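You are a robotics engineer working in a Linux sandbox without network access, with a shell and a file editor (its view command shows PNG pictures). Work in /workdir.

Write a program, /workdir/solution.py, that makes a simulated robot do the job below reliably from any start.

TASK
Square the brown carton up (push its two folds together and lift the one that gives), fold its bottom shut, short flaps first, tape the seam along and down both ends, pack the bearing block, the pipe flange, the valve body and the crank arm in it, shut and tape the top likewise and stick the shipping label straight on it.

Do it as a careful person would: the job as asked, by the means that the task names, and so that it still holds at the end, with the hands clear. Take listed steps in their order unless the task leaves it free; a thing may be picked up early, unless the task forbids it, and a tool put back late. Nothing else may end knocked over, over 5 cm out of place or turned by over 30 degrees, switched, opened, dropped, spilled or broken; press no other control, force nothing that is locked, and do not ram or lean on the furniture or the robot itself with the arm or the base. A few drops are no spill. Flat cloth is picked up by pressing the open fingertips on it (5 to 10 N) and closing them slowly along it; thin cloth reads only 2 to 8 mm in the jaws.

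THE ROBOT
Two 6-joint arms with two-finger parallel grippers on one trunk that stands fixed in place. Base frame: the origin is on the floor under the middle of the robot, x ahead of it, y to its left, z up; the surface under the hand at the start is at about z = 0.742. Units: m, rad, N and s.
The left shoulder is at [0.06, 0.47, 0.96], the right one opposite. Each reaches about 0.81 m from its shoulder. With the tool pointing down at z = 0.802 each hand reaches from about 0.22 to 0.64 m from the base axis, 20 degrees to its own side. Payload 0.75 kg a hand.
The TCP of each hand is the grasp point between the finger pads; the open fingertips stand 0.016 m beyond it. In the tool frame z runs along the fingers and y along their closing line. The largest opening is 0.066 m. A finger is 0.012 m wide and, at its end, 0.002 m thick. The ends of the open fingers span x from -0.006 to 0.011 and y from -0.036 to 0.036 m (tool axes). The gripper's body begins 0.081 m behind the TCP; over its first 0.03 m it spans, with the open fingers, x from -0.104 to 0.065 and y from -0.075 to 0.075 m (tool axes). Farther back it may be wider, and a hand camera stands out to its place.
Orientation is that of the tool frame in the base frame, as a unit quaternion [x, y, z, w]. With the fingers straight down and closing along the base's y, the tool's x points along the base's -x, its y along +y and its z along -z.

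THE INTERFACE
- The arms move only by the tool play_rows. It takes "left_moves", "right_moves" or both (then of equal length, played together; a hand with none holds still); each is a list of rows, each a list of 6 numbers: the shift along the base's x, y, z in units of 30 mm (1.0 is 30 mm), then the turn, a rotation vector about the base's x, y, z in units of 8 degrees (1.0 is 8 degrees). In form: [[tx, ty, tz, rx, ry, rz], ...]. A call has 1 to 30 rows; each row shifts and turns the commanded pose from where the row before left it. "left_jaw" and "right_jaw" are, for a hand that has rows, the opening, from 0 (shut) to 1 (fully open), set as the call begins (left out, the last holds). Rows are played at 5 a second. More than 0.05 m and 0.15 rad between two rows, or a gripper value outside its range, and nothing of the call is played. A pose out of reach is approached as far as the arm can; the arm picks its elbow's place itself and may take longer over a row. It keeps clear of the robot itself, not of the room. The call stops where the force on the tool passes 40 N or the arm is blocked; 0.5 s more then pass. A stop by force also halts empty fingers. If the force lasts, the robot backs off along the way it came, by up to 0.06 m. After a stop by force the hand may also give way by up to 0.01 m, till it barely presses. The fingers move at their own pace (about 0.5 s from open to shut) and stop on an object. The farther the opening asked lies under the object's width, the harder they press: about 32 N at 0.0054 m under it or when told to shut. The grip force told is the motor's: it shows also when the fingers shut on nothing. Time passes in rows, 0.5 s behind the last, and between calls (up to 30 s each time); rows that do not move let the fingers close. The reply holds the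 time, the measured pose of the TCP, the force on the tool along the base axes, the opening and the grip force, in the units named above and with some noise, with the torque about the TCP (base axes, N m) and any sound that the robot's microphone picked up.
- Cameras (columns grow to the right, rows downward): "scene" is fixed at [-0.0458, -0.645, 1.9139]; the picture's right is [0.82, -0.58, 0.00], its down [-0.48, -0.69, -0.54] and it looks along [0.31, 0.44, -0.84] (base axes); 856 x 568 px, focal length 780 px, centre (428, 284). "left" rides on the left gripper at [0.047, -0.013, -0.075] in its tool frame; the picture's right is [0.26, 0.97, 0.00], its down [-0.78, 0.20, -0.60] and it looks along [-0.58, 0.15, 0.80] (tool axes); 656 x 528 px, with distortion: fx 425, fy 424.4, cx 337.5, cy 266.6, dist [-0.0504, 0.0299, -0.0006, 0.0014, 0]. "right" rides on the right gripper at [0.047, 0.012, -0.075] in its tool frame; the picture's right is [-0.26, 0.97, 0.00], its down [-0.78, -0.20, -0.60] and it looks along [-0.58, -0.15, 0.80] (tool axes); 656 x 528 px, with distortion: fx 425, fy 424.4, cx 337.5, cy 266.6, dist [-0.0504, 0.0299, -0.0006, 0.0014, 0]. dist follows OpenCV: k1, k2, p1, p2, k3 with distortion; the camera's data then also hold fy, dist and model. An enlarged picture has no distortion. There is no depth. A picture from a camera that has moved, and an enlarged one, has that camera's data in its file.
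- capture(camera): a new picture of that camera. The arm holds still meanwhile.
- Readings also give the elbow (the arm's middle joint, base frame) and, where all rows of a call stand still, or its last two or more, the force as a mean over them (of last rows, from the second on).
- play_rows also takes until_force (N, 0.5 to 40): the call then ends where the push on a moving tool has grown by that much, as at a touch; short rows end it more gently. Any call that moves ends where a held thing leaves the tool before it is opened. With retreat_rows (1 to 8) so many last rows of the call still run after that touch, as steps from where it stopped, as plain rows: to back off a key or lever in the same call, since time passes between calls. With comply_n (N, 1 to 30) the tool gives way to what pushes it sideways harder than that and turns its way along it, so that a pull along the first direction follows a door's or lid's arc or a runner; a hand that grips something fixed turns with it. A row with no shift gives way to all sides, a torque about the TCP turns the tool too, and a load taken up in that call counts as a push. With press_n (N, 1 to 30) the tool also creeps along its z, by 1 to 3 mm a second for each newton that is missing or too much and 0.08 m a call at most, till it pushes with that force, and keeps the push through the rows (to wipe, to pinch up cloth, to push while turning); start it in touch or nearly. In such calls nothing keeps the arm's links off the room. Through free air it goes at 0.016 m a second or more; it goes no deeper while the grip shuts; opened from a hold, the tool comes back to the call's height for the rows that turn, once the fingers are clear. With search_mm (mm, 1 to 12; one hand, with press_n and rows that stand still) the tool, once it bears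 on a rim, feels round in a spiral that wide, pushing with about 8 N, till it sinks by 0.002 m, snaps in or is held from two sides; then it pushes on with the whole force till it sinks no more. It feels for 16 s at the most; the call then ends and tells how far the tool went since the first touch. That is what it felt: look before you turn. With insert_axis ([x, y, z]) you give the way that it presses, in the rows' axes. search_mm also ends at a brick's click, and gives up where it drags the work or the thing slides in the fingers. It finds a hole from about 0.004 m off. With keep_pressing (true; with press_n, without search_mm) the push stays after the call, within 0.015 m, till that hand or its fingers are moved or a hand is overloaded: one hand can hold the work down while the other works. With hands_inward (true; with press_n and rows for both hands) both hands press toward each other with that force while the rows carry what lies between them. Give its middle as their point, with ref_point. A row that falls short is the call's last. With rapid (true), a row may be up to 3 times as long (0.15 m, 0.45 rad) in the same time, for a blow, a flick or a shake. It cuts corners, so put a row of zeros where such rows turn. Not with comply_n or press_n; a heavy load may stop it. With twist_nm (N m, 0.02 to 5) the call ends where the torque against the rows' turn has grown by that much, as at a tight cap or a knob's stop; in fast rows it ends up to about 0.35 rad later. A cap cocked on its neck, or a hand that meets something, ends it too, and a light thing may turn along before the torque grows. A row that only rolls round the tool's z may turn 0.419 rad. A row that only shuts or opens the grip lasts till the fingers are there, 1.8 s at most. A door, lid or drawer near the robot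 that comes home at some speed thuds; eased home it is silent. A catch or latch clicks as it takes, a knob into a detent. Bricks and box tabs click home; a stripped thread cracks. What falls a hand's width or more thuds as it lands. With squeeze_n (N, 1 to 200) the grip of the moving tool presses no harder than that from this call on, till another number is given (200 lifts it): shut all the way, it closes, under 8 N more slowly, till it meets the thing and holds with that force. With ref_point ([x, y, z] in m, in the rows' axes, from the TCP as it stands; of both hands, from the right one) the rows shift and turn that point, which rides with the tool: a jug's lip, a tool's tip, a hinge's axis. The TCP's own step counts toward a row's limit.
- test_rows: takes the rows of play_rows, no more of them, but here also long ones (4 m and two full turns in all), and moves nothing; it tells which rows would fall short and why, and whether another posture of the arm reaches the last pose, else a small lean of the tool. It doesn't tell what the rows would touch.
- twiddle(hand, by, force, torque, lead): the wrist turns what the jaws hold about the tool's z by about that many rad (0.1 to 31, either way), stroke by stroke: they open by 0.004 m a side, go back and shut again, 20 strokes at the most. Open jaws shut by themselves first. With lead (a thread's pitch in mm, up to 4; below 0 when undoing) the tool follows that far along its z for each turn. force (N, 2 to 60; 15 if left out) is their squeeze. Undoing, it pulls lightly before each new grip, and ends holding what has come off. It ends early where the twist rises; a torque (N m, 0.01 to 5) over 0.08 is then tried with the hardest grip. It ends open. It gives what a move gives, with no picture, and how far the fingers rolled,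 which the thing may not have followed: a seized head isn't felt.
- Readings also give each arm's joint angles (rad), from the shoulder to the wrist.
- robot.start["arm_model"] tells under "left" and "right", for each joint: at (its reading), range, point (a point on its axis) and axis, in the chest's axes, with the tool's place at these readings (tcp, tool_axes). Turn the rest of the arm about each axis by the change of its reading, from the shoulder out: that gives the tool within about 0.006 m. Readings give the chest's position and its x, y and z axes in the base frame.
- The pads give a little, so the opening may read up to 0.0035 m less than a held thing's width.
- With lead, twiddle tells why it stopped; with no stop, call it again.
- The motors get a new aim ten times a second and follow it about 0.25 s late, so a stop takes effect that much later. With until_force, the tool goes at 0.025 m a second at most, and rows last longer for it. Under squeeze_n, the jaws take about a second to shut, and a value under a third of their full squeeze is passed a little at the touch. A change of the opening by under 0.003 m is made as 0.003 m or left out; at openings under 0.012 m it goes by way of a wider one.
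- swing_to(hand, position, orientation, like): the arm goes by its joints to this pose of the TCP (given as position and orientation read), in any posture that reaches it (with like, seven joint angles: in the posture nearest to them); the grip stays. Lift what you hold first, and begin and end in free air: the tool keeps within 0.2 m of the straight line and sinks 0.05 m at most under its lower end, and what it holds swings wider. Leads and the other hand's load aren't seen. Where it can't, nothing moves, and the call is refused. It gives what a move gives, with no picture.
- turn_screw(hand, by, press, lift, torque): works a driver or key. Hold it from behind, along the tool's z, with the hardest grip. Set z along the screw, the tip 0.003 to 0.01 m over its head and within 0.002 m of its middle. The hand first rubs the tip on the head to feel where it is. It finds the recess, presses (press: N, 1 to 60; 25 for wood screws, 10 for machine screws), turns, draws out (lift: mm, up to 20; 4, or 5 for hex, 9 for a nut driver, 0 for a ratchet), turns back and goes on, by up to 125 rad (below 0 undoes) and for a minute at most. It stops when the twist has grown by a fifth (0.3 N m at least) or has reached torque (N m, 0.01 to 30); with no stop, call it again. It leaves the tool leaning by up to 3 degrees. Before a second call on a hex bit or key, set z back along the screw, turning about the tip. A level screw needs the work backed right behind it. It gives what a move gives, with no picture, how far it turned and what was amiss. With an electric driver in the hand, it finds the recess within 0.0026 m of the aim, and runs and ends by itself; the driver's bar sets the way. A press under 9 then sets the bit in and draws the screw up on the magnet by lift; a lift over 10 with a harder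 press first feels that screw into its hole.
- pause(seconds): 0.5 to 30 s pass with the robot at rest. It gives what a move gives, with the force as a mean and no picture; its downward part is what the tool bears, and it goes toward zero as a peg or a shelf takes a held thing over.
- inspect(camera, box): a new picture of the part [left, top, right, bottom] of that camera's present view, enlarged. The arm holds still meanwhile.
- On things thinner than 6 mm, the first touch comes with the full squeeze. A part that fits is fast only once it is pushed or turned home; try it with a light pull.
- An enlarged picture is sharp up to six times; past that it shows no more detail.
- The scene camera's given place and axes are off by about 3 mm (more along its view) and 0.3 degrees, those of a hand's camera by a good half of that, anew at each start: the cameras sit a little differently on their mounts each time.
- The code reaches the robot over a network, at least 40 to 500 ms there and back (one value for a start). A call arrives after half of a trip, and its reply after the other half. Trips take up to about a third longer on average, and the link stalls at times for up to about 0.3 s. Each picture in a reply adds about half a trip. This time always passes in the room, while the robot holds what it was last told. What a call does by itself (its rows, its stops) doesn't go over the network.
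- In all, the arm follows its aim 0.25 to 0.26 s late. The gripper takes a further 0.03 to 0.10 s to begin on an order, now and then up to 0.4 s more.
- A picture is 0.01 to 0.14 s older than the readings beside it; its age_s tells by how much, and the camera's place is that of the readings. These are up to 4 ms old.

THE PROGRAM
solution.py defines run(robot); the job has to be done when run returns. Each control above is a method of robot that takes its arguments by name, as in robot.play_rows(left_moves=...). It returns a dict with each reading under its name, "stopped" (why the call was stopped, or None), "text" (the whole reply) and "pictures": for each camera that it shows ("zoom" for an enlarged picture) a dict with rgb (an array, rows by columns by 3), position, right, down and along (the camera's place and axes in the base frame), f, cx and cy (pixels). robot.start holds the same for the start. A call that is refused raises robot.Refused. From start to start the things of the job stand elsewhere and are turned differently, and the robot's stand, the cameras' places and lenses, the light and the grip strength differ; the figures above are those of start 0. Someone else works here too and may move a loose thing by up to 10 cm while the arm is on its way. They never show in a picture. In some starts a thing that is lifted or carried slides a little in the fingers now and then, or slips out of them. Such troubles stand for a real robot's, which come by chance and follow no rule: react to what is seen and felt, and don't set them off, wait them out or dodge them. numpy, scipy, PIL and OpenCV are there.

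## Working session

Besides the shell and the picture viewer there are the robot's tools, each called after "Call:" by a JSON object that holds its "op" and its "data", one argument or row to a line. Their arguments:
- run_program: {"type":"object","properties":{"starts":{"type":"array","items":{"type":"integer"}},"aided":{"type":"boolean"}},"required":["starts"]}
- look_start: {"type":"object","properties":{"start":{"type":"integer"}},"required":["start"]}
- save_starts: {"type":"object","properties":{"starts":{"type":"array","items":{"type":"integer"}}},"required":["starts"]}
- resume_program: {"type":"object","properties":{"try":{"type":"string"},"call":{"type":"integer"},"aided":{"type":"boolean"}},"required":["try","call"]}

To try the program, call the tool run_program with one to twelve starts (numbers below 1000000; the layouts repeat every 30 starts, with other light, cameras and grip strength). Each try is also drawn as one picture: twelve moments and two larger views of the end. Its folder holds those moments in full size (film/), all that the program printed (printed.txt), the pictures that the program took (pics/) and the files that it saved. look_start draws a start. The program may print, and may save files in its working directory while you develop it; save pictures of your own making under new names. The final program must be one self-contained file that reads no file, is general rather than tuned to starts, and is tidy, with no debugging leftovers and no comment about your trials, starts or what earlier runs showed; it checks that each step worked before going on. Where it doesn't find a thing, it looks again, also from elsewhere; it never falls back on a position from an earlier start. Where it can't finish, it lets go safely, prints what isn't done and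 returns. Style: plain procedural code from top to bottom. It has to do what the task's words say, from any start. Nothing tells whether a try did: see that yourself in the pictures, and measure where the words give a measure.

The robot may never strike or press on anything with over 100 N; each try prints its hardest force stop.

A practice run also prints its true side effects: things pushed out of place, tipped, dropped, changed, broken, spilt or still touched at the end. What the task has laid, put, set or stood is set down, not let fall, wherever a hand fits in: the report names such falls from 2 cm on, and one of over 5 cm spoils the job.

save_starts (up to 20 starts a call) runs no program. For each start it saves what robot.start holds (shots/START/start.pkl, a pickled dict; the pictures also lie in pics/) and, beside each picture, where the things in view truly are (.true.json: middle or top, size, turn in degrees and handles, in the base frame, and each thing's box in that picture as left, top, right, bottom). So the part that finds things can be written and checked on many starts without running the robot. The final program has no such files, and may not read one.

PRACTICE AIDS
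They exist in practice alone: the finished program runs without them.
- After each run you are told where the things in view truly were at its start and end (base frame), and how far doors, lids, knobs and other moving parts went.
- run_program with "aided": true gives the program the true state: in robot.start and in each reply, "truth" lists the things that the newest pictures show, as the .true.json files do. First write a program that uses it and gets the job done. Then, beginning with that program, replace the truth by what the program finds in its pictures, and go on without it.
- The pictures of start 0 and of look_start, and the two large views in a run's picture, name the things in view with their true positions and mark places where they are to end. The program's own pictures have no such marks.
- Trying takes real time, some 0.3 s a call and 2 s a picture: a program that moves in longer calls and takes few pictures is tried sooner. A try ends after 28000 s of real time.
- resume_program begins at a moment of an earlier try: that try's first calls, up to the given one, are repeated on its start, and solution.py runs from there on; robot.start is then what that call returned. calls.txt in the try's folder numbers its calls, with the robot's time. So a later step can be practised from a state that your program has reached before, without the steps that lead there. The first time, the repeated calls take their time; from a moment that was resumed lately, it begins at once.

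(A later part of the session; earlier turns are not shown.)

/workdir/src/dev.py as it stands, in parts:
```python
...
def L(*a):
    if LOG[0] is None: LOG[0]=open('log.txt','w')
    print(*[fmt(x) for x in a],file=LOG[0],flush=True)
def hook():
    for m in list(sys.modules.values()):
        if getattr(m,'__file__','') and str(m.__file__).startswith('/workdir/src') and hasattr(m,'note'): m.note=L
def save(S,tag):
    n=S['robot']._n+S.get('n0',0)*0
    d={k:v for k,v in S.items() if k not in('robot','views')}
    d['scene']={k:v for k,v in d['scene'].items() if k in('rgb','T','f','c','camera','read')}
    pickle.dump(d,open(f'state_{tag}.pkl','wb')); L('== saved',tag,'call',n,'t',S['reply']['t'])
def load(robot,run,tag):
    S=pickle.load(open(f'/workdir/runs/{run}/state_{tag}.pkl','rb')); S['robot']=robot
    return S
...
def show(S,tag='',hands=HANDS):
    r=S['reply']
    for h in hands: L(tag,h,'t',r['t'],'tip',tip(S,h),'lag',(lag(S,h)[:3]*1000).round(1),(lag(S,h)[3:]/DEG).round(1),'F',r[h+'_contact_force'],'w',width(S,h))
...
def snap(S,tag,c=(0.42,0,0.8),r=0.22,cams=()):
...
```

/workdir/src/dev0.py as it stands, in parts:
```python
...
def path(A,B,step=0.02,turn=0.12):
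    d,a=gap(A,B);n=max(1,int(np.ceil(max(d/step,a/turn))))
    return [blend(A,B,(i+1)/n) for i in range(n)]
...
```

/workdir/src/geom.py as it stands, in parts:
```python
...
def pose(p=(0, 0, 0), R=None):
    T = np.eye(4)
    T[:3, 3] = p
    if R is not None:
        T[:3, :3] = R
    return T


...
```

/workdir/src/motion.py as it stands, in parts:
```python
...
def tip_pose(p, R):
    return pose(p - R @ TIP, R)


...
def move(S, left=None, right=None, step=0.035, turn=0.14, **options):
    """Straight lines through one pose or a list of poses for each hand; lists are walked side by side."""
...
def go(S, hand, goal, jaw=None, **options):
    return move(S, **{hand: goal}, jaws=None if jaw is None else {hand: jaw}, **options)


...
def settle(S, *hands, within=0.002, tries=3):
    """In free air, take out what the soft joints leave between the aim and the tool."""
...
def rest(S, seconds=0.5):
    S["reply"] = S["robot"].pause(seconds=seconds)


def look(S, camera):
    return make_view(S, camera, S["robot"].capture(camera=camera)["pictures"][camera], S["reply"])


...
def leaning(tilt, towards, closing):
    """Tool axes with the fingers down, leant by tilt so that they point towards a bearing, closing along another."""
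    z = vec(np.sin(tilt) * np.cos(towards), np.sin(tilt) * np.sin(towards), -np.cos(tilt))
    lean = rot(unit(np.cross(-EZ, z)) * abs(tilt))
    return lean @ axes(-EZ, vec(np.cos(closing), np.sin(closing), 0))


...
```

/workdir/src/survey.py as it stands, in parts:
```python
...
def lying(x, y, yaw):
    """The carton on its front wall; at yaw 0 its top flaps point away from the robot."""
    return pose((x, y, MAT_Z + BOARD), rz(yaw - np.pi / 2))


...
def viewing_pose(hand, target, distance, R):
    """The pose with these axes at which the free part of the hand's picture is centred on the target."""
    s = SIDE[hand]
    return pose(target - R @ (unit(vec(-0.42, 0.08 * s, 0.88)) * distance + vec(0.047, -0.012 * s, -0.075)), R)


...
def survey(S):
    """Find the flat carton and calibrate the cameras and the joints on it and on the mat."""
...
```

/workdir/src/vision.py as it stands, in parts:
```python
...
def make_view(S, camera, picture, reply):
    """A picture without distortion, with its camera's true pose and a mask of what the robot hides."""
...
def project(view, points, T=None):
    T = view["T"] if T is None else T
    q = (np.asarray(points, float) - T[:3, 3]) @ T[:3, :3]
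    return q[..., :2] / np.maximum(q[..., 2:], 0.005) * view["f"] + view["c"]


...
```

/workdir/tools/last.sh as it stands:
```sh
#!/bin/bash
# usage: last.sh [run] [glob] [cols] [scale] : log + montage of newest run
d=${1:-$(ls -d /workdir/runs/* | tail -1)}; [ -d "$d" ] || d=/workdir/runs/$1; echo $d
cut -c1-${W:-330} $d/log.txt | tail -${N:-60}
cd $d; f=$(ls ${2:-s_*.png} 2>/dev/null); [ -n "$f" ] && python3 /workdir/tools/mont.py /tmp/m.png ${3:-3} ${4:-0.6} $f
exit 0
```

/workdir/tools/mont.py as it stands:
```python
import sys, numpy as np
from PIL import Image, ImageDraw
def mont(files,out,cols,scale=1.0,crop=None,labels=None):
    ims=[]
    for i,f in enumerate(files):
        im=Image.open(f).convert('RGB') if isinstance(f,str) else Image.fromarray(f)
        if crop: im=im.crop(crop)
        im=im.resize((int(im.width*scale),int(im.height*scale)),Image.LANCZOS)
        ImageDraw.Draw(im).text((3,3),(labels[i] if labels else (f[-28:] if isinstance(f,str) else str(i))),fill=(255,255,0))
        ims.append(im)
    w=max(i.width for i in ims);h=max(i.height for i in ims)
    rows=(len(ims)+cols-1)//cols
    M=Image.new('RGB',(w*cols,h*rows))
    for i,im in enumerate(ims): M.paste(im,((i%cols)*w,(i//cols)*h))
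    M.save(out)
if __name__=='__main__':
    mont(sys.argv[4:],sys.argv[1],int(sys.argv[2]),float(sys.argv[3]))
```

View /tmp/m.png

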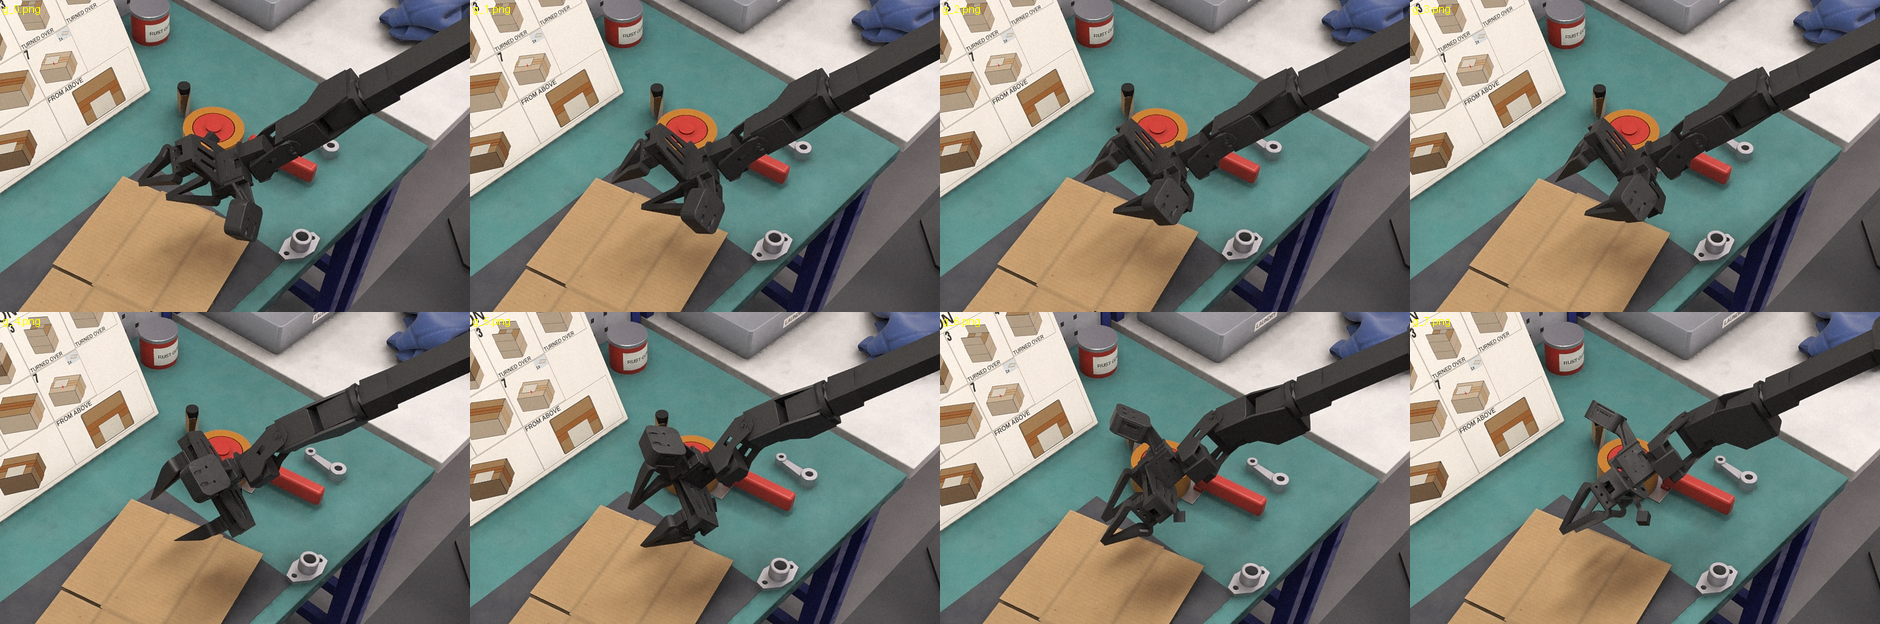

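```bash
cd /workdir; cat > /tmp/hull.py <<'E'
import pickle,sys
sys.path.insert(0,'/workdir/src');sys.path.insert(0,'/workdir/tools');from vision import *
from mont import mont
d=pickle.load(open('/workdir/runs/008_start8/grip.pkl','rb'))
r=0.002
xs=np.arange(-0.15,0.09,r);ys=np.arange(-0.1,0.1,r);zs=np.arange(-0.22,0.03,r)
P=np.stack(np.meshgrid(xs,ys,zs,indexing='ij'),-1).astype('f4')
ims=[]
for jaw in (0.066,0):
    occ=np.zeros(P.shape[:3],int)
    for j,T,v in d:
        if j!=jaw: continue
        a=cv2.GaussianBlur(v['rgb'],(0,0),1).astype(float);m=((a.max(2)<105)&(np.ptp(a,axis=2)<0.3*a.max(2)+4)).astype('u1')
        m=cv2.morphologyEx(m,cv2.MORPH_CLOSE,np.ones((5,5),'u1'));m=cv2.dilate(m,np.ones((5,5),'u1'))
        uv=np.round(project(v,at(T,P))).astype(int)
        occ+=m[np.clip(uv[...,1],0,567),np.clip(uv[...,0],0,855)]==0
    o=occ<1
    for ax,(A,B) in ((1,(xs,zs)),(0,(ys,zs))):
        im=np.repeat((255-np.clip(o.sum(ax)*4+60*(o.sum(ax)>0),0,255)).astype('u1').T[...,None],3,2)
        im=cv2.resize(im,None,fx=4,fy=4,interpolation=cv2.INTER_NEAREST)
        for a in np.arange(-0.14,0.1,0.02):
            u=int((a-A[0])/r*4);cv2.line(im,(u,0),(u,2000),(255,0,0) if abs(a)<1e-6 else (120,160,255),1);cv2.putText(im,'%d'%round(a*100),(u,490),0,0.4,(0,100,0))
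        for b in np.arange(-0.22,0.03,0.02):
            u=int((b-B[0])/r*4);cv2.line(im,(0,u),(2000,u),(255,0,0) if abs(b)<1e-6 else (120,160,255),1);cv2.putText(im,'%d'%round(b*100),(0,u),0,0.4,(0,100,0))
        ims.append(im)
mont(ims,'/tmp/m2.png',4,1)
E
python3 /tmp/hull.py; N=0 tools/last.sh "" "t_*.png" 3 0.9
```

```text
/workdir/runs/008_start8
```

View /tmp/m2.png

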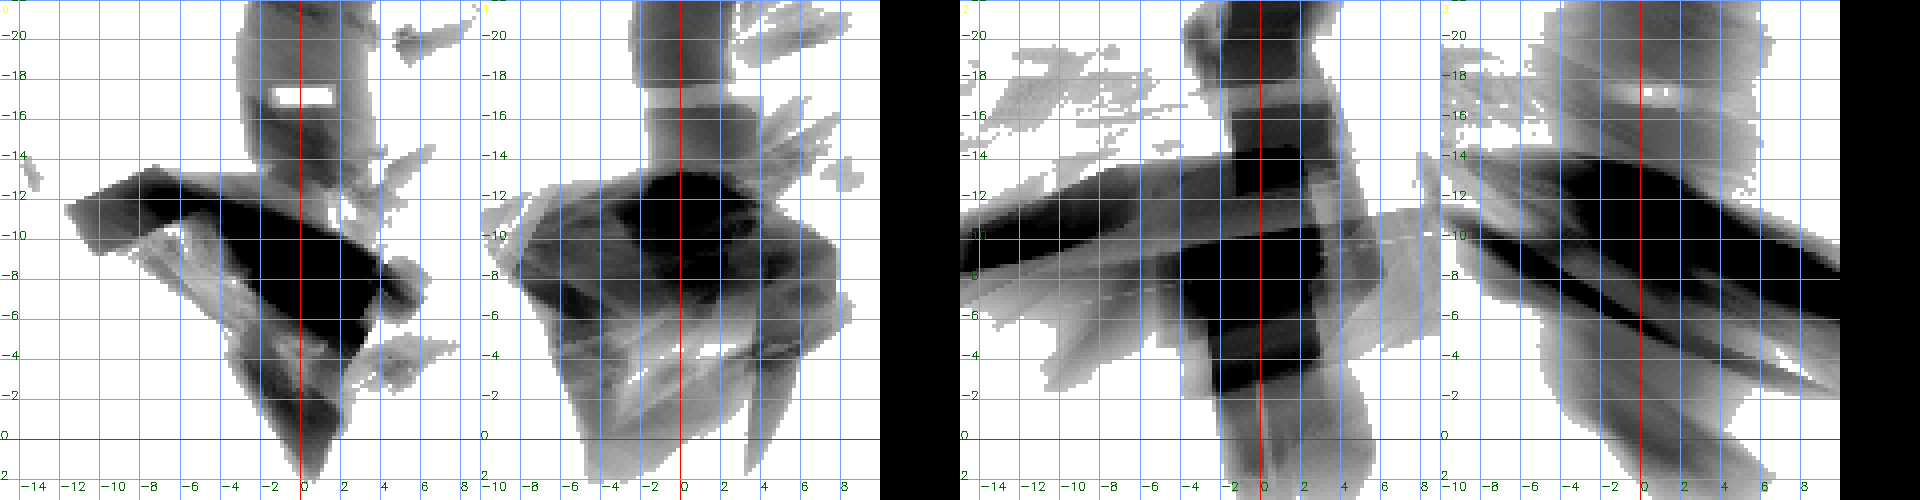

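View /tmp/m.png

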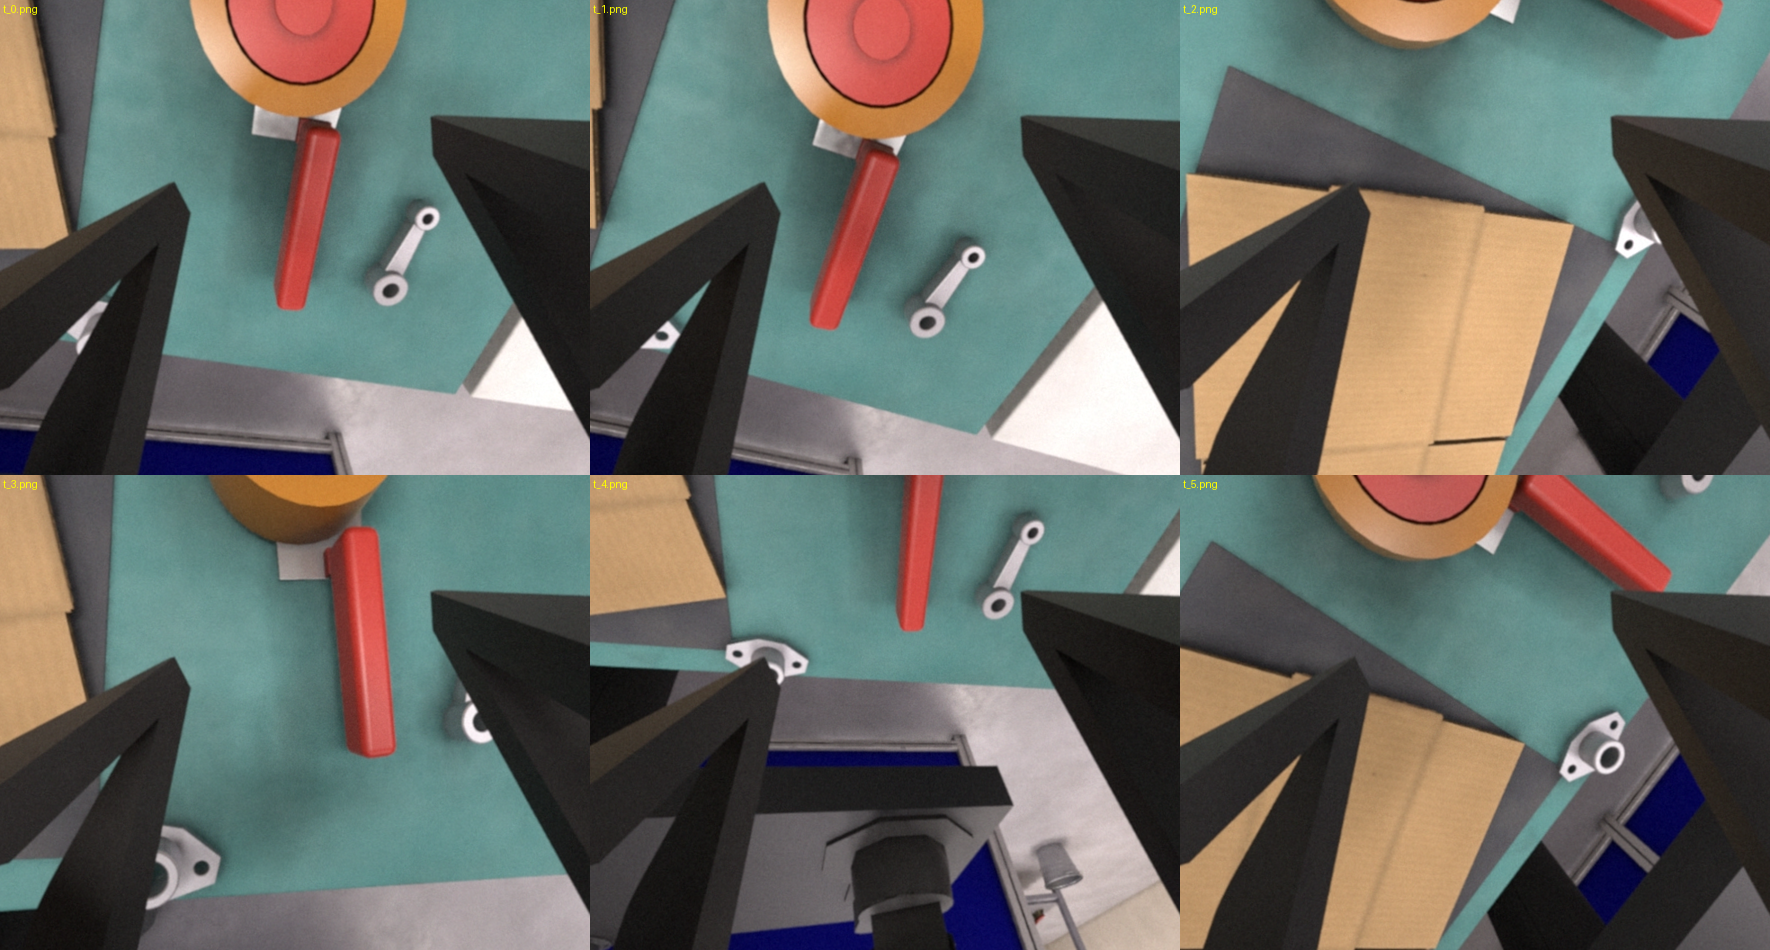

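```bash
cd /workdir
sed -i "s/n=S\['robot'\]._n+S.get('n0',0)\*0/n=S['robot']._n-1/" src/dev.py
cat > solution.py <<'E'
import sys; sys.path.insert(0,'/workdir/src')
from survey import *
from dev import *
hook()
def run(robot):
    S=load(robot,'008_start8','cal')
    L(robot._n)
    out=[]
    c=vec(0.62,-0.36,0.77)
    for k,(tilt,tow,yaw,d) in enumerate(((0,0,0,0.25),(10,90,70,0.25),(10,-90,-70,0.25),(30,0,0,0.22),(-20,0,0,0.3),(25,-90,-90,0.22))):
        T=viewing_pose('right',c,d,leaning(tilt*DEG,tow*DEG,np.pi/2+yaw*DEG));T[2,3]=max(T[2,3],0.88)
        go(S,'right',T);rest(S);v=look(S,'right');show(S,k,['right'])
        out.append({k:v[k] for k in('rgb','T','f','c')});cv2.imwrite(f't_{k}.png',v['rgb'][...,::-1])
        uv=project(v,vec(0.675,-0.39,0.77)).astype(int)
        uv=np.clip(uv,(100,80),(556,448))
        r=robot.inspect(camera='right',box=[int(uv[0]-100),int(uv[1]-80),int(uv[0]+100),int(uv[1]+80)])
        v=make_view(S,'right',r['pictures']['zoom'],S['reply']);out.append({k:v[k] for k in('rgb','T','f','c')});cv2.imwrite(f'u_{k}.png',v['rgb'][...,::-1])
    pickle.dump(out,open('gun.pkl','wb'))
E
```

```text
(no output)
```

Call:
{"op": "resume_program", "data": {
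  "try": "008_start8",
  "call": 41,
  "aided": true
}}

```text
start 8: the program ran to its end; ended at 76 s after 24 calls; force stops 0; side effects: none; picture: runs/009_start8/film.png
truly, at the start (base frame, m): brown carton middle [0.447, 0.015, 0.744], turned -75.0 degrees; bearing block middle [0.4, 0.297, 0.754], turned 110.0 degrees; brown carton inside top [0.404, 0.003, 0.82], turned -75.0 degrees; pipe flange middle [0.323, -0.298, 0.757], turned 79.0 degrees; valve body middle [0.474, 0.313, 0.757], turned -98.0 degrees; crank arm middle [0.445, -0.506, 0.752], turned -4.0 degrees; shipping label middle [0.586, 0.265, 0.815], turned -107.0 degrees; brown carton back bottom flap middle [0.4, -0.153, 0.753], turned to 0.0 degrees (shut 90.0, open 0.0); brown carton front bottom flap middle [0.361, -0.008, 0.744], turned to 0.0 degrees (shut 90.0, open 0.0); brown carton left wall middle [0.438, 0.049, 0.75], turned to 2.0 degrees (shut 90.0, open 0.0); brown carton left bottom flap middle [0.356, 0.027, 0.75], turned to 0.0 degrees (shut 90.0, open 0.0); brown carton back wall middle [0.485, -0.13, 0.753], turned to 178.0 degrees (shut 90.0, open 0.0); brown carton left top flap middle [0.52, 0.07, 0.75], turned to 0.0 degrees (shut 90.0, open 0.0); label feeder middle [0.611, 0.258, 0.777], turned -107.0 degrees; brown carton front top flap middle [0.533, 0.037, 0.744], turned to 0.0 degrees (shut 90.0, open 0.0); brown carton back top flap middle [0.571, -0.107, 0.753], turned to 0.0 degrees (shut 90.0, open 0.0)
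truly, at the end (base frame, m): brown carton middle [0.447, 0.015, 0.744], turned -75.0 degrees; bearing block middle [0.4, 0.297, 0.754], turned 110.0 degrees; brown carton inside top [0.404, 0.003, 0.82], turned -75.0 degrees; pipe flange middle [0.323, -0.298, 0.757], turned 79.0 degrees; valve body middle [0.474, 0.313, 0.757], turned -98.0 degrees; crank arm middle [0.445, -0.506, 0.752], turned -4.0 degrees; shipping label middle [0.586, 0.265, 0.815], turned -107.0 degrees; red tape gun middle [0.541, -0.382, 0.769], turned 8.0 degrees; brown carton back top flap middle [0.571, -0.107, 0.753], turned to 0.0 degrees (shut 90.0, open 0.0); brown carton back wall middle [0.485, -0.13, 0.753], turned to 178.0 degrees (shut 90.0, open 0.0); brown carton back bottom flap middle [0.4, -0.153, 0.753], turned to 0.0 degrees (shut 90.0, open 0.0); leaflet middle [0.863, -0.191, 0.873], turned -90.0 degrees; brown carton front top flap middle [0.533, 0.037, 0.744], turned to 0.0 degrees (shut 90.0, open 0.0); brown carton left top flap middle [0.52, 0.07, 0.75], turned to 0.0 degrees (shut 90.0, open 0.0); brown carton front bottom flap middle [0.361, -0.008, 0.744], turned to 0.0 degrees (shut 90.0, open 0.0); brown carton left wall middle [0.438, 0.049, 0.75], turned to 2.0 degrees (shut 90.0, open 0.0)
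truly, parts that move: brown carton back bottom flap turns from 90 (shut) to 0 (open) degrees: 0 at the start, 0 to 0 on the way, 0 at the end; brown carton front bottom flap turns from 90 (shut) to 0 (open) degrees: 0 at the start, 0 to 0 on the way, 0 at the end; brown carton left wall turns from 90 (shut) to 0 (open) degrees: 2 at the start, 2 to 2 on the way, 2 at the end; brown carton left bottom flap turns from 90 (shut) to 0 (open) degrees: 0 at the start, 0 to 0 on the way, 0 at the end; brown carton back wall turns from 90 (shut) to 0 (open) degrees: 178 at the start, 178 to 178 on the way, 178 at the end; brown carton left top flap turns from 90 (shut) to 0 (open) degrees: 0 at the start, 0 to 0 on the way, 0 at the end; brown carton front top flap turns from 90 (shut) to 0 (open) degrees: 0 at the start, 0 to 0 on the way, 0 at the end; brown carton back top flap turns from 90 (shut) to 0 (open) degrees: 0 at the start, 0 to 0 on the way, 0 at the end
```

```bash
cd /workdir; tools/last.sh "" "[tu]_*.png" 6 0.5
```

```text
/workdir/runs/009_start8
1
0 right t 54.0 tip [0.551, -0.3483, 0.9036] lag [4.5, -3.0, 0.3] [-0.7, -0.7, -0.1] F [-13.5, -3.1, -1.2] w 0.0661
1 right t 58.0 tip [0.5856, -0.437, 0.8913] lag [3.9, -2.7, 0.6] [-0.9, -1.9, 0.2] F [-14.9, 0.7, -2.3] w 0.0661
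2 right t 63.6 tip [0.6032, -0.2792, 0.8901] lag [2.6, 4.7, 0.8] [0.3, -0.2, -3.7] F [-8.2, -3.9, 0.2] w 0.0661
3 right t 67.8 tip [0.5174, -0.3557, 0.8598] lag [4.4, 1.8, 4.3] [0.6, -0.7, -3.4] F [8.7, 3.4, -2.9] w 0.0661
4 right t 71.2 tip [0.5814, -0.3494, 0.9457] lag [21.9, 2.2, 20.3] [-2.4, 10.7, -2.6] F [1.4, 0.4, 3.5] w 0.0661
5 right t 75.7 tip [0.5962, -0.2829, 0.8641] lag [29.8, 12.9, 0.2] [6.3, -4.5, -17.5] F [-6.1, -4.9, 1.3] w 0.0661
```

View /tmp/m.png

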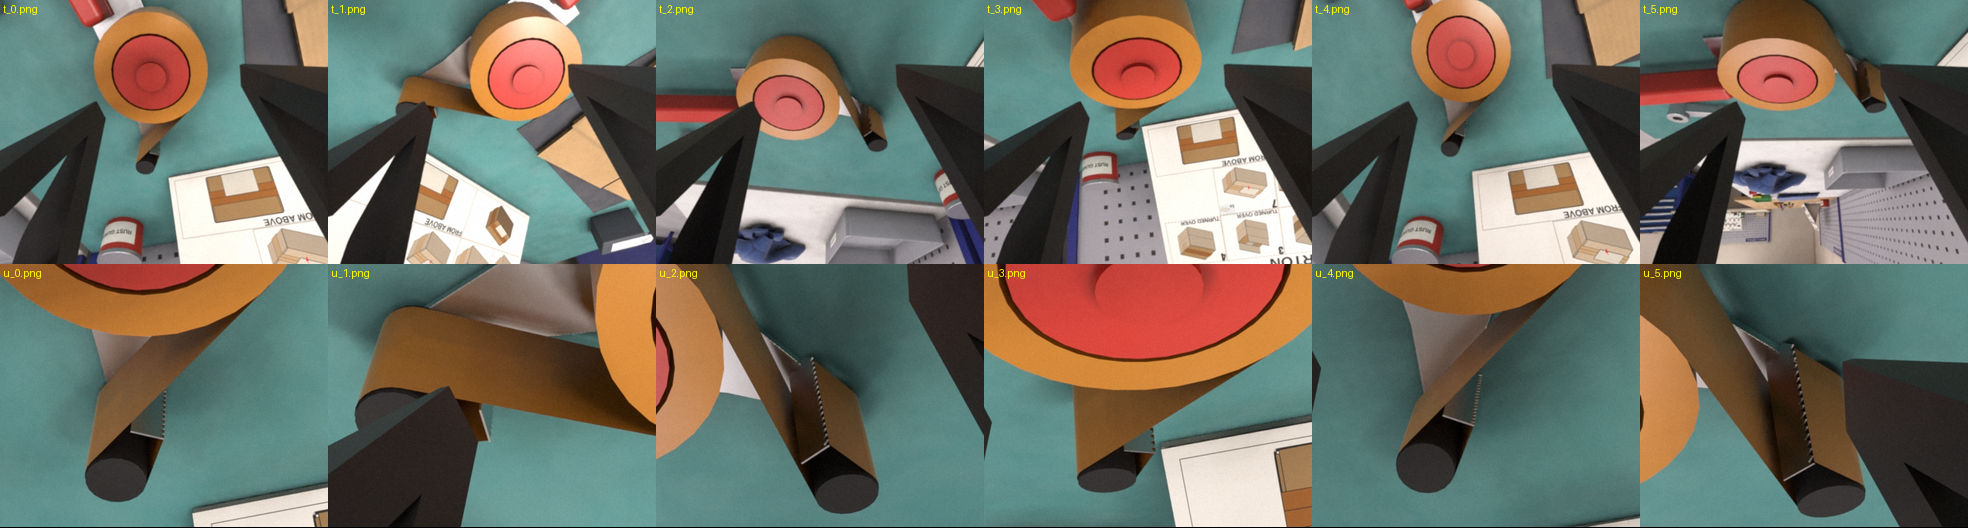

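```bash
cd /workdir; cat > /tmp/g.py <<'E'
import pickle,sys
sys.path.insert(0,'/workdir/src');sys.path.insert(0,'/workdir/tools');from vision import *
from mont import mont
d=pickle.load(open('/workdir/runs/009_start8/gun.pkl','rb'))+pickle.load(open('/workdir/runs/008_start8/gun.pkl','rb'))
G=pose((0.541+0.004,-0.382-0.003,0),rz(8*DEG))
def rect(v,z,x0=-0.17,x1=0.17,y0=-0.07,y1=0.08,r=0.0004):
    xs=np.arange(x0,x1,r);ys=np.arange(y1,y0,-r)
    X,Y=np.meshgrid(xs,ys)
    im=cv2.remap(v['rgb'],project(v,at(G,np.stack([X,Y,X*0+z],-1))).astype('f4'),None,cv2.INTER_LINEAR)
    for a in np.arange(-0.16,0.17,0.02):
        cv2.putText(im,'%d'%round(a*100),(int((a-x0)/r)-5,im.shape[0]-3),0,0.4,(255,255,0))
        for b in np.arange(-0.08,0.09,0.02):
            cv2.circle(im,(int((a-x0)/r),int((y1-b)/r)),2 if abs(b)<1e-6 else 1,(0,0,255),-1)
    return im
mont([rect(d[0],0.794),rect(d[8],0.794),rect(d[12],0.785),rect(d[2],0.742),rect(d[9],0.794,0.08,0.17,-0.07,-0.02,0.000125),rect(d[5],0.794,0.08,0.17,-0.07,-0.02,0.000125)],'/tmp/m.png',2,1)
E
python3 /tmp/g.py
```

```text
(no output)
```

View /tmp/m.png

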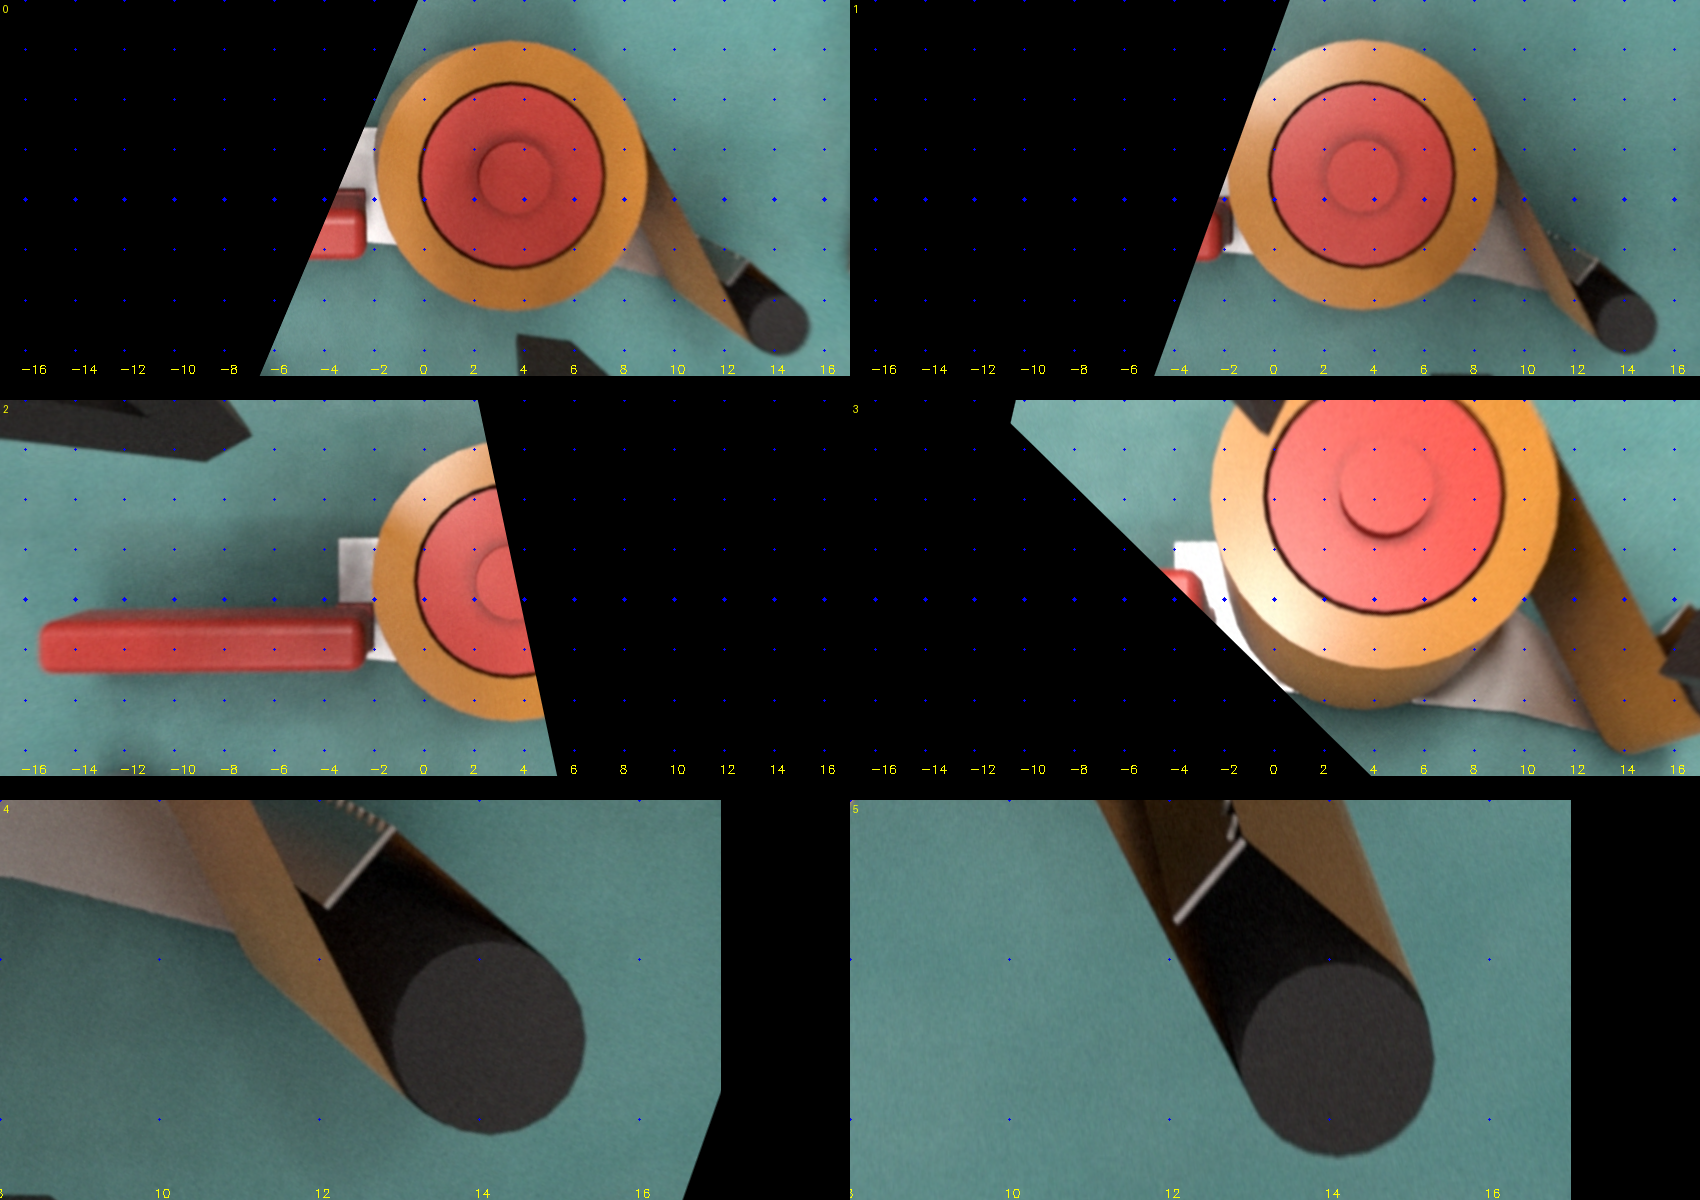

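```bash
cd /workdir
cat > solution.py <<'E'
import sys; sys.path.insert(0,'/workdir/src')
from survey import *
from dev import *
hook()
def run(robot):
    S=load(robot,'008_start8','cal')
    x=S['flat'];C=lying(*x);yaw=x[2]
    RL=leaning(15*DEG,yaw-np.pi/2,yaw)
    def RR(t): return leaning(t*DEG,yaw+np.pi/2,yaw+np.pi)
    def PL(u,z): return tip_pose(at(C,(u,0,z-BOARD)),RL)
    def PR(u,z,t): return tip_pose(at(C,(u,0,z-BOARD)),RR(t))
    move(S,PL(-0.13,0.08),PR(0.285,0.08,35),jaws={'left':0.05,'right':0.05})
    move(S,PL(-0.13,0.015),PR(0.285,0.015,35));settle(S,'left','right');show(S)
    for z in (0.008,0.004,0.0,-0.004):
        move(S,PL(-0.13,z),PR(0.285,z,35));show(S,z)
    snap(S,'down',cams=HANDS)
    move(S,PL(-0.114,0.0),PR(0.262,0.0,35),step=0.005);show(S,'touch');snap(S,'touch',cams=HANDS)
    def arc(phi,r): 
        return 0.11+r*np.cos(phi*DEG)+0.008*np.sin(phi*DEG),r*np.sin(phi*DEG)-0.008*np.cos(phi*DEG)+0.008
    for phi,r in ((2,0.148),(8,0.146),(16,0.145),(28,0.142),(40,0.14),(55,0.135)):
        move(S,PL(-0.114,0.0),PR(*arc(phi,r),35+phi*0.3),step=0.008);show(S,phi);snap(S,'phi%d'%phi)
    save(S,'up')
    go(S,'right',PR(0.27,0.13,50),step=0.01);snap(S,'free');rest(S,10);snap(S,'free')
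E
```

```text
(no output)
```

Call:
{"op": "resume_program", "data": {
  "try": "008_start8",
  "call": 41,
  "aided": true
}}

```text
start 8: the program ran to its end; ended at 85 s after 32 calls; force stops 0; side effects: none; picture: runs/010_start8/film.png
truly, at the start (base frame, m): brown carton middle [0.447, 0.015, 0.744], turned -75.0 degrees; bearing block middle [0.4, 0.297, 0.754], turned 110.0 degrees; brown carton inside top [0.404, 0.003, 0.82], turned -75.0 degrees; pipe flange middle [0.323, -0.298, 0.757], turned 79.0 degrees; valve body middle [0.474, 0.313, 0.757], turned -98.0 degrees; crank arm middle [0.445, -0.506, 0.752], turned -4.0 degrees; shipping label middle [0.586, 0.265, 0.815], turned -107.0 degrees; brown carton back bottom flap middle [0.4, -0.153, 0.753], turned to 0.0 degrees (shut 90.0, open 0.0); brown carton front bottom flap middle [0.361, -0.008, 0.744], turned to 0.0 degrees (shut 90.0, open 0.0); brown carton left wall middle [0.438, 0.049, 0.75], turned to 2.0 degrees (shut 90.0, open 0.0); brown carton left bottom flap middle [0.356, 0.027, 0.75], turned to 0.0 degrees (shut 90.0, open 0.0); brown carton back wall middle [0.485, -0.13, 0.753], turned to 178.0 degrees (shut 90.0, open 0.0); brown carton left top flap middle [0.52, 0.07, 0.75], turned to 0.0 degrees (shut 90.0, open 0.0); label feeder middle [0.611, 0.258, 0.777], turned -107.0 degrees; brown carton front top flap middle [0.533, 0.037, 0.744], turned to 0.0 degrees (shut 90.0, open 0.0); brown carton back top flap middle [0.571, -0.107, 0.753], turned to 0.0 degrees (shut 90.0, open 0.0)
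truly, at the end (base frame, m): brown carton middle [0.447, 0.015, 0.744], turned -75.0 degrees; bearing block middle [0.4, 0.297, 0.754], turned 110.0 degrees; brown carton inside top [0.404, 0.004, 0.82], turned -75.0 degrees; pipe flange middle [0.323, -0.298, 0.757], turned 79.0 degrees; valve body middle [0.474, 0.313, 0.757], turned -98.0 degrees; crank arm middle [0.445, -0.506, 0.752], turned -4.0 degrees; shipping label middle [0.586, 0.265, 0.815], turned -107.0 degrees; brown carton left wall middle [0.438, 0.049, 0.75], turned to 2.0 degrees (shut 90.0, open 0.0); brown carton left top flap middle [0.52, 0.07, 0.75], turned to 0.0 degrees (shut 90.0, open 0.0); brown carton left bottom flap middle [0.356, 0.027, 0.75], turned to 0.0 degrees (shut 90.0, open 0.0); brown carton front top flap middle [0.533, 0.038, 0.744], turned to 0.0 degrees (shut 90.0, open 0.0); brown carton front bottom flap middle [0.361, -0.007, 0.744], turned to 0.0 degrees (shut 90.0, open 0.0); red tape gun middle [0.543, -0.381, 0.769], turned 8.0 degrees; brown carton back wall middle [0.485, -0.13, 0.753], turned to 178.0 degrees (shut 90.0, open 0.0); brown carton back top flap middle [0.571, -0.108, 0.753], turned to 0.0 degrees (shut 90.0, open 0.0); brown carton back bottom flap middle [0.399, -0.152, 0.753], turned to 0.0 degrees (shut 90.0, open 0.0)
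truly, parts that move: brown carton back bottom flap turns from 90 (shut) to 0 (open) degrees: 0 at the start, 0 to 0 on the way, 0 at the end; brown carton front bottom flap turns from 90 (shut) to 0 (open) degrees: 0 at the start, 0 to 0 on the way, 0 at the end; brown carton left wall turns from 90 (shut) to 0 (open) degrees: 2 at the start, 2 to 2 on the way, 2 at the end; brown carton left bottom flap turns from 90 (shut) to 0 (open) degrees: 0 at the start, 0 to 0 on the way, 0 at the end; brown carton back wall turns from 90 (shut) to 0 (open) degrees: 178 at the start, 178 to 178 on the way, 178 at the end; brown carton left top flap turns from 90 (shut) to 0 (open) degrees: 0 at the start, 0 to 0 on the way, 0 at the end; brown carton front top flap turns from 90 (shut) to 0 (open) degrees: 0 at the start, 0 to 0 on the way, 0 at the end; brown carton back top flap turns from 90 (shut) to 0 (open) degrees: 0 at the start, 0 to 0 on the way, 0 at the end
```

```bash
cd /workdir; tools/last.sh "" "s_*.png" 5 0.42
```

```text
/workdir/runs/010_start8
 left t 57.3 tip [0.4192, 0.1377, 0.7574] lag [-1.1, -0.6, -0.4] [0.0, -0.1, 0.2] F [2.0, 0.2, 2.7] w 0.05
 right t 57.3 tip [0.5239, -0.2631, 0.754] lag [0.9, -0.7, 3.0] [-0.1, -0.3, 0.1] F [8.3, 2.8, -1.3] w 0.05
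0.008 left t 58.1 tip [0.4188, 0.1386, 0.7501] lag [-0.8, -1.4, -0.1] [-0.2, -0.2, 0.2] F [-0.2, 0.9, 3.4] w 0.05
0.008 right t 58.1 tip [0.5249, -0.2629, 0.7544] lag [-0.0, -0.9, -4.4] [-0.2, -0.1, 0.2] F [3.0, 0.6, 5.1] w 0.05
0.004 left t 58.9 tip [0.4187, 0.1382, 0.7464] lag [-0.6, -1.0, -0.4] [-0.1, -0.0, -0.1] F [0.7, 0.1, 3.3] w 0.05
0.004 right t 58.9 tip [0.5256, -0.2627, 0.7542] lag [-0.7, -1.1, -8.1] [-0.3, 0.1, 0.3] F [-3.9, 0.0, 7.7] w 0.05
0.0 left t 59.7 tip [0.4187, 0.138, 0.7429] lag [-0.6, -0.9, -0.9] [-0.1, -0.2, -0.1] F [0.7, -0.4, 3.5] w 0.05
0.0 right t 59.7 tip [0.5266, -0.2622, 0.7541] lag [-1.6, -1.6, -12.0] [-0.5, 0.5, 0.3] F [-3.9, -0.2, 12.4] w 0.05
-0.004 left t 60.5 tip [0.419, 0.1379, 0.7424] lag [-0.9, -0.8, -4.4] [-0.1, 0.1, -0.1] F [-2.6, 3.6, 10.7] w 0.05
-0.004 right t 60.5 tip [0.5269, -0.2613, 0.7545] lag [-1.8, -2.4, -16.4] [-0.7, 0.5, 0.4] F [-10.6, -1.5, 18.4] w 0.05
down carton [0.447, 0.015, 0.744] -75.0 0 {'lw': 2.0, 'ltf': 0.0, 'lbf': 0.0, 'kw': 178.0, 'ftf': 0.0, 'fbf': 0.0, 'ktf': 0.0, 'kbf': 0.0}
touch left t 62.7 tip [0.4204, 0.1375, 0.7426] lag [1.4, -15.5, -0.6] [-1.2, -1.5, -1.0] F [-18.7, 21.0, 20.6] w 0.0486
touch right t 62.7 tip [0.5291, -0.2537, 0.752] lag [-9.7, 12.1, -10.0] [-0.4, 1.1, 1.1] F [3.6, -3.8, 11.9] w 0.05
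touch carton [0.447, 0.015, 0.744] -75.0 0 {'lw': 2.0, 'rw': 2.0, 'ltf': 0.0, 'rtf': -0.0, 'lbf': 0.0, 'kw': 178.0, 'rbf': -0.0, 'ktf': 0.0}
2 left t 64.1 tip [0.4204, 0.1375, 0.7427] lag [1.3, -15.5, -0.7] [-1.3, -1.6, -0.9] F [-18.5, 20.9, 21.6] w 0.0486
2 right t 64.1 tip [0.5294, -0.2526, 0.7525] lag [-10.9, 14.7, -5.4] [-0.1, 1.3, 1.7] F [9.3, -3.1, 5.4] w 0.05
phi2 carton [0.447, 0.015, 0.744] -75.0 0 {'lw': 2.0, 'rw': 2.0, 'rtf': -0.0, 'ltf': 0.0, 'lbf': 0.0, 'kw': 178.0, 'rbf': -0.0, 'ktf': 0.0}
8 left t 65.3 tip [0.4205, 0.1375, 0.7428] lag [1.3, -15.5, -0.8] [-1.3, -1.6, -1.0] F [-18.6, 21.3, 20.6] w 0.0486
8 right t 65.3 tip [0.5178, -0.2389, 0.7563] lag [-0.5, 3.3, 6.1] [0.1, -0.4, 0.2] F [10.6, 2.5, -3.5] w 0.05
phi8 carton [0.447, 0.015, 0.744] -75.0 0 {'rw': 2.0, 'lw': 2.0, 'kw': 178.0, 'rtf': -0.0, 'rbf': -0.0, 'ltf': 0.0, 'lbf': 0.0, 'ktf': 0.0}
16 left t 66.7 tip [0.4206, 0.1373, 0.7428] lag [1.2, -15.3, -0.8] [-1.3, -1.6, -0.9] F [-18.0, 20.3, 20.0] w 0.0486
16 right t 66.7 tip [0.5135, -0.2328, 0.7723] lag [2.6, 1.1, 9.9] [0.3, -0.7, -0.1] F [11.6, 3.4, -5.6] w 0.05
phi16 carton [0.447, 0.015, 0.744] -75.0 0 {'rw': 2.0, 'lw': 2.0, 'kw': 178.0, 'rbf': -0.0, 'rtf': -0.0, 'ltf': 0.0, 'lbf': 0.0, 'kbf': 0.0, 'ktf': 0.0}
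28 left t 68.3 tip [0.4207, 0.1371, 0.7428] lag [1.1, -15.1, -0.8] [-1.1, -1.5, -0.9] F [-15.6, 20.0, 21.0] w 0.0486
28 right t 68.3 tip [0.5113, -0.2233, 0.8007] lag [1.7, 3.6, 8.9] [0.3, -0.4, 0.1] F [11.7, 2.5, -6.0] w 0.05
phi28 carton [0.447, 0.015, 0.744] -75.0 0 {'rw': 2.0, 'lw': 2.0, 'kw': 178.0, 'ltf': 0.0, 'rbf': -0.0, 'rtf': -0.0, 'lbf': 0.0, 'kbf': 0.0, 'ktf': 0.0}
40 left t 69.9 tip [0.4208, 0.137, 0.7428] lag [1.0, -15.0, -0.8] [-1.1, -1.5, -0.9] F [-16.8, 19.6, 19.8] w 0.0486
40 right t 69.9 tip [0.5059, -0.209, 0.8214] lag [2.7, 5.5, 12.4] [0.3, -1.0, 0.3] F [3.6, -0.1, -5.9] w 0.05
phi40 carton [0.447, 0.015, 0.744] -75.0 0 {'lw': 2.0, 'rw': 2.0, 'kw': 178.0, 'ltf': 0.0, 'lbf': 0.0, 'rbf': -0.0, 'rtf': -0.0, 'kbf': 0.0, 'ktf': 0.0}
55 left t 71.7 tip [0.4209, 0.1366, 0.7428] lag [0.9, -14.6, -0.8] [-1.1, -1.5, -0.9] F [-15.0, 18.6, 18.1] w 0.0486
55 right t 71.7 tip [0.4999, -0.1816, 0.8409] lag [1.3, 5.5, 15.0] [0.5, -1.0, -0.1] F [-1.2, -0.3, -5.3] w 0.05
phi55 carton [0.447, 0.015, 0.744] -75.0 0 {'lw': 2.0, 'rw': 2.0, 'kw': 178.0, 'ltf': 0.0, 'lbf': 0.0, 'rbf': -0.0, 'rtf': -0.0, 'kbf': 0.0, 'ktf': 0.0}
== saved up call 28 t 71.7
free carton [0.447, 0.015, 0.744] -75.0 0 {'lw': 2.0, 'ltf': 0.0, 'lbf': 0.0, 'ftf': 0.0, 'rw': 2.0, 'fbf': 0.0, 'kw': 178.0, 'rbf': -0.0}
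free carton [0.447, 0.015, 0.744] -75.0 0 {'lw': 2.0, 'ltf': 0.0, 'lbf': 0.0, 'ftf': 0.0, 'fbf': 0.0, 'rw': 2.0, 'kw': 178.0, 'rtf': -0.0}
```

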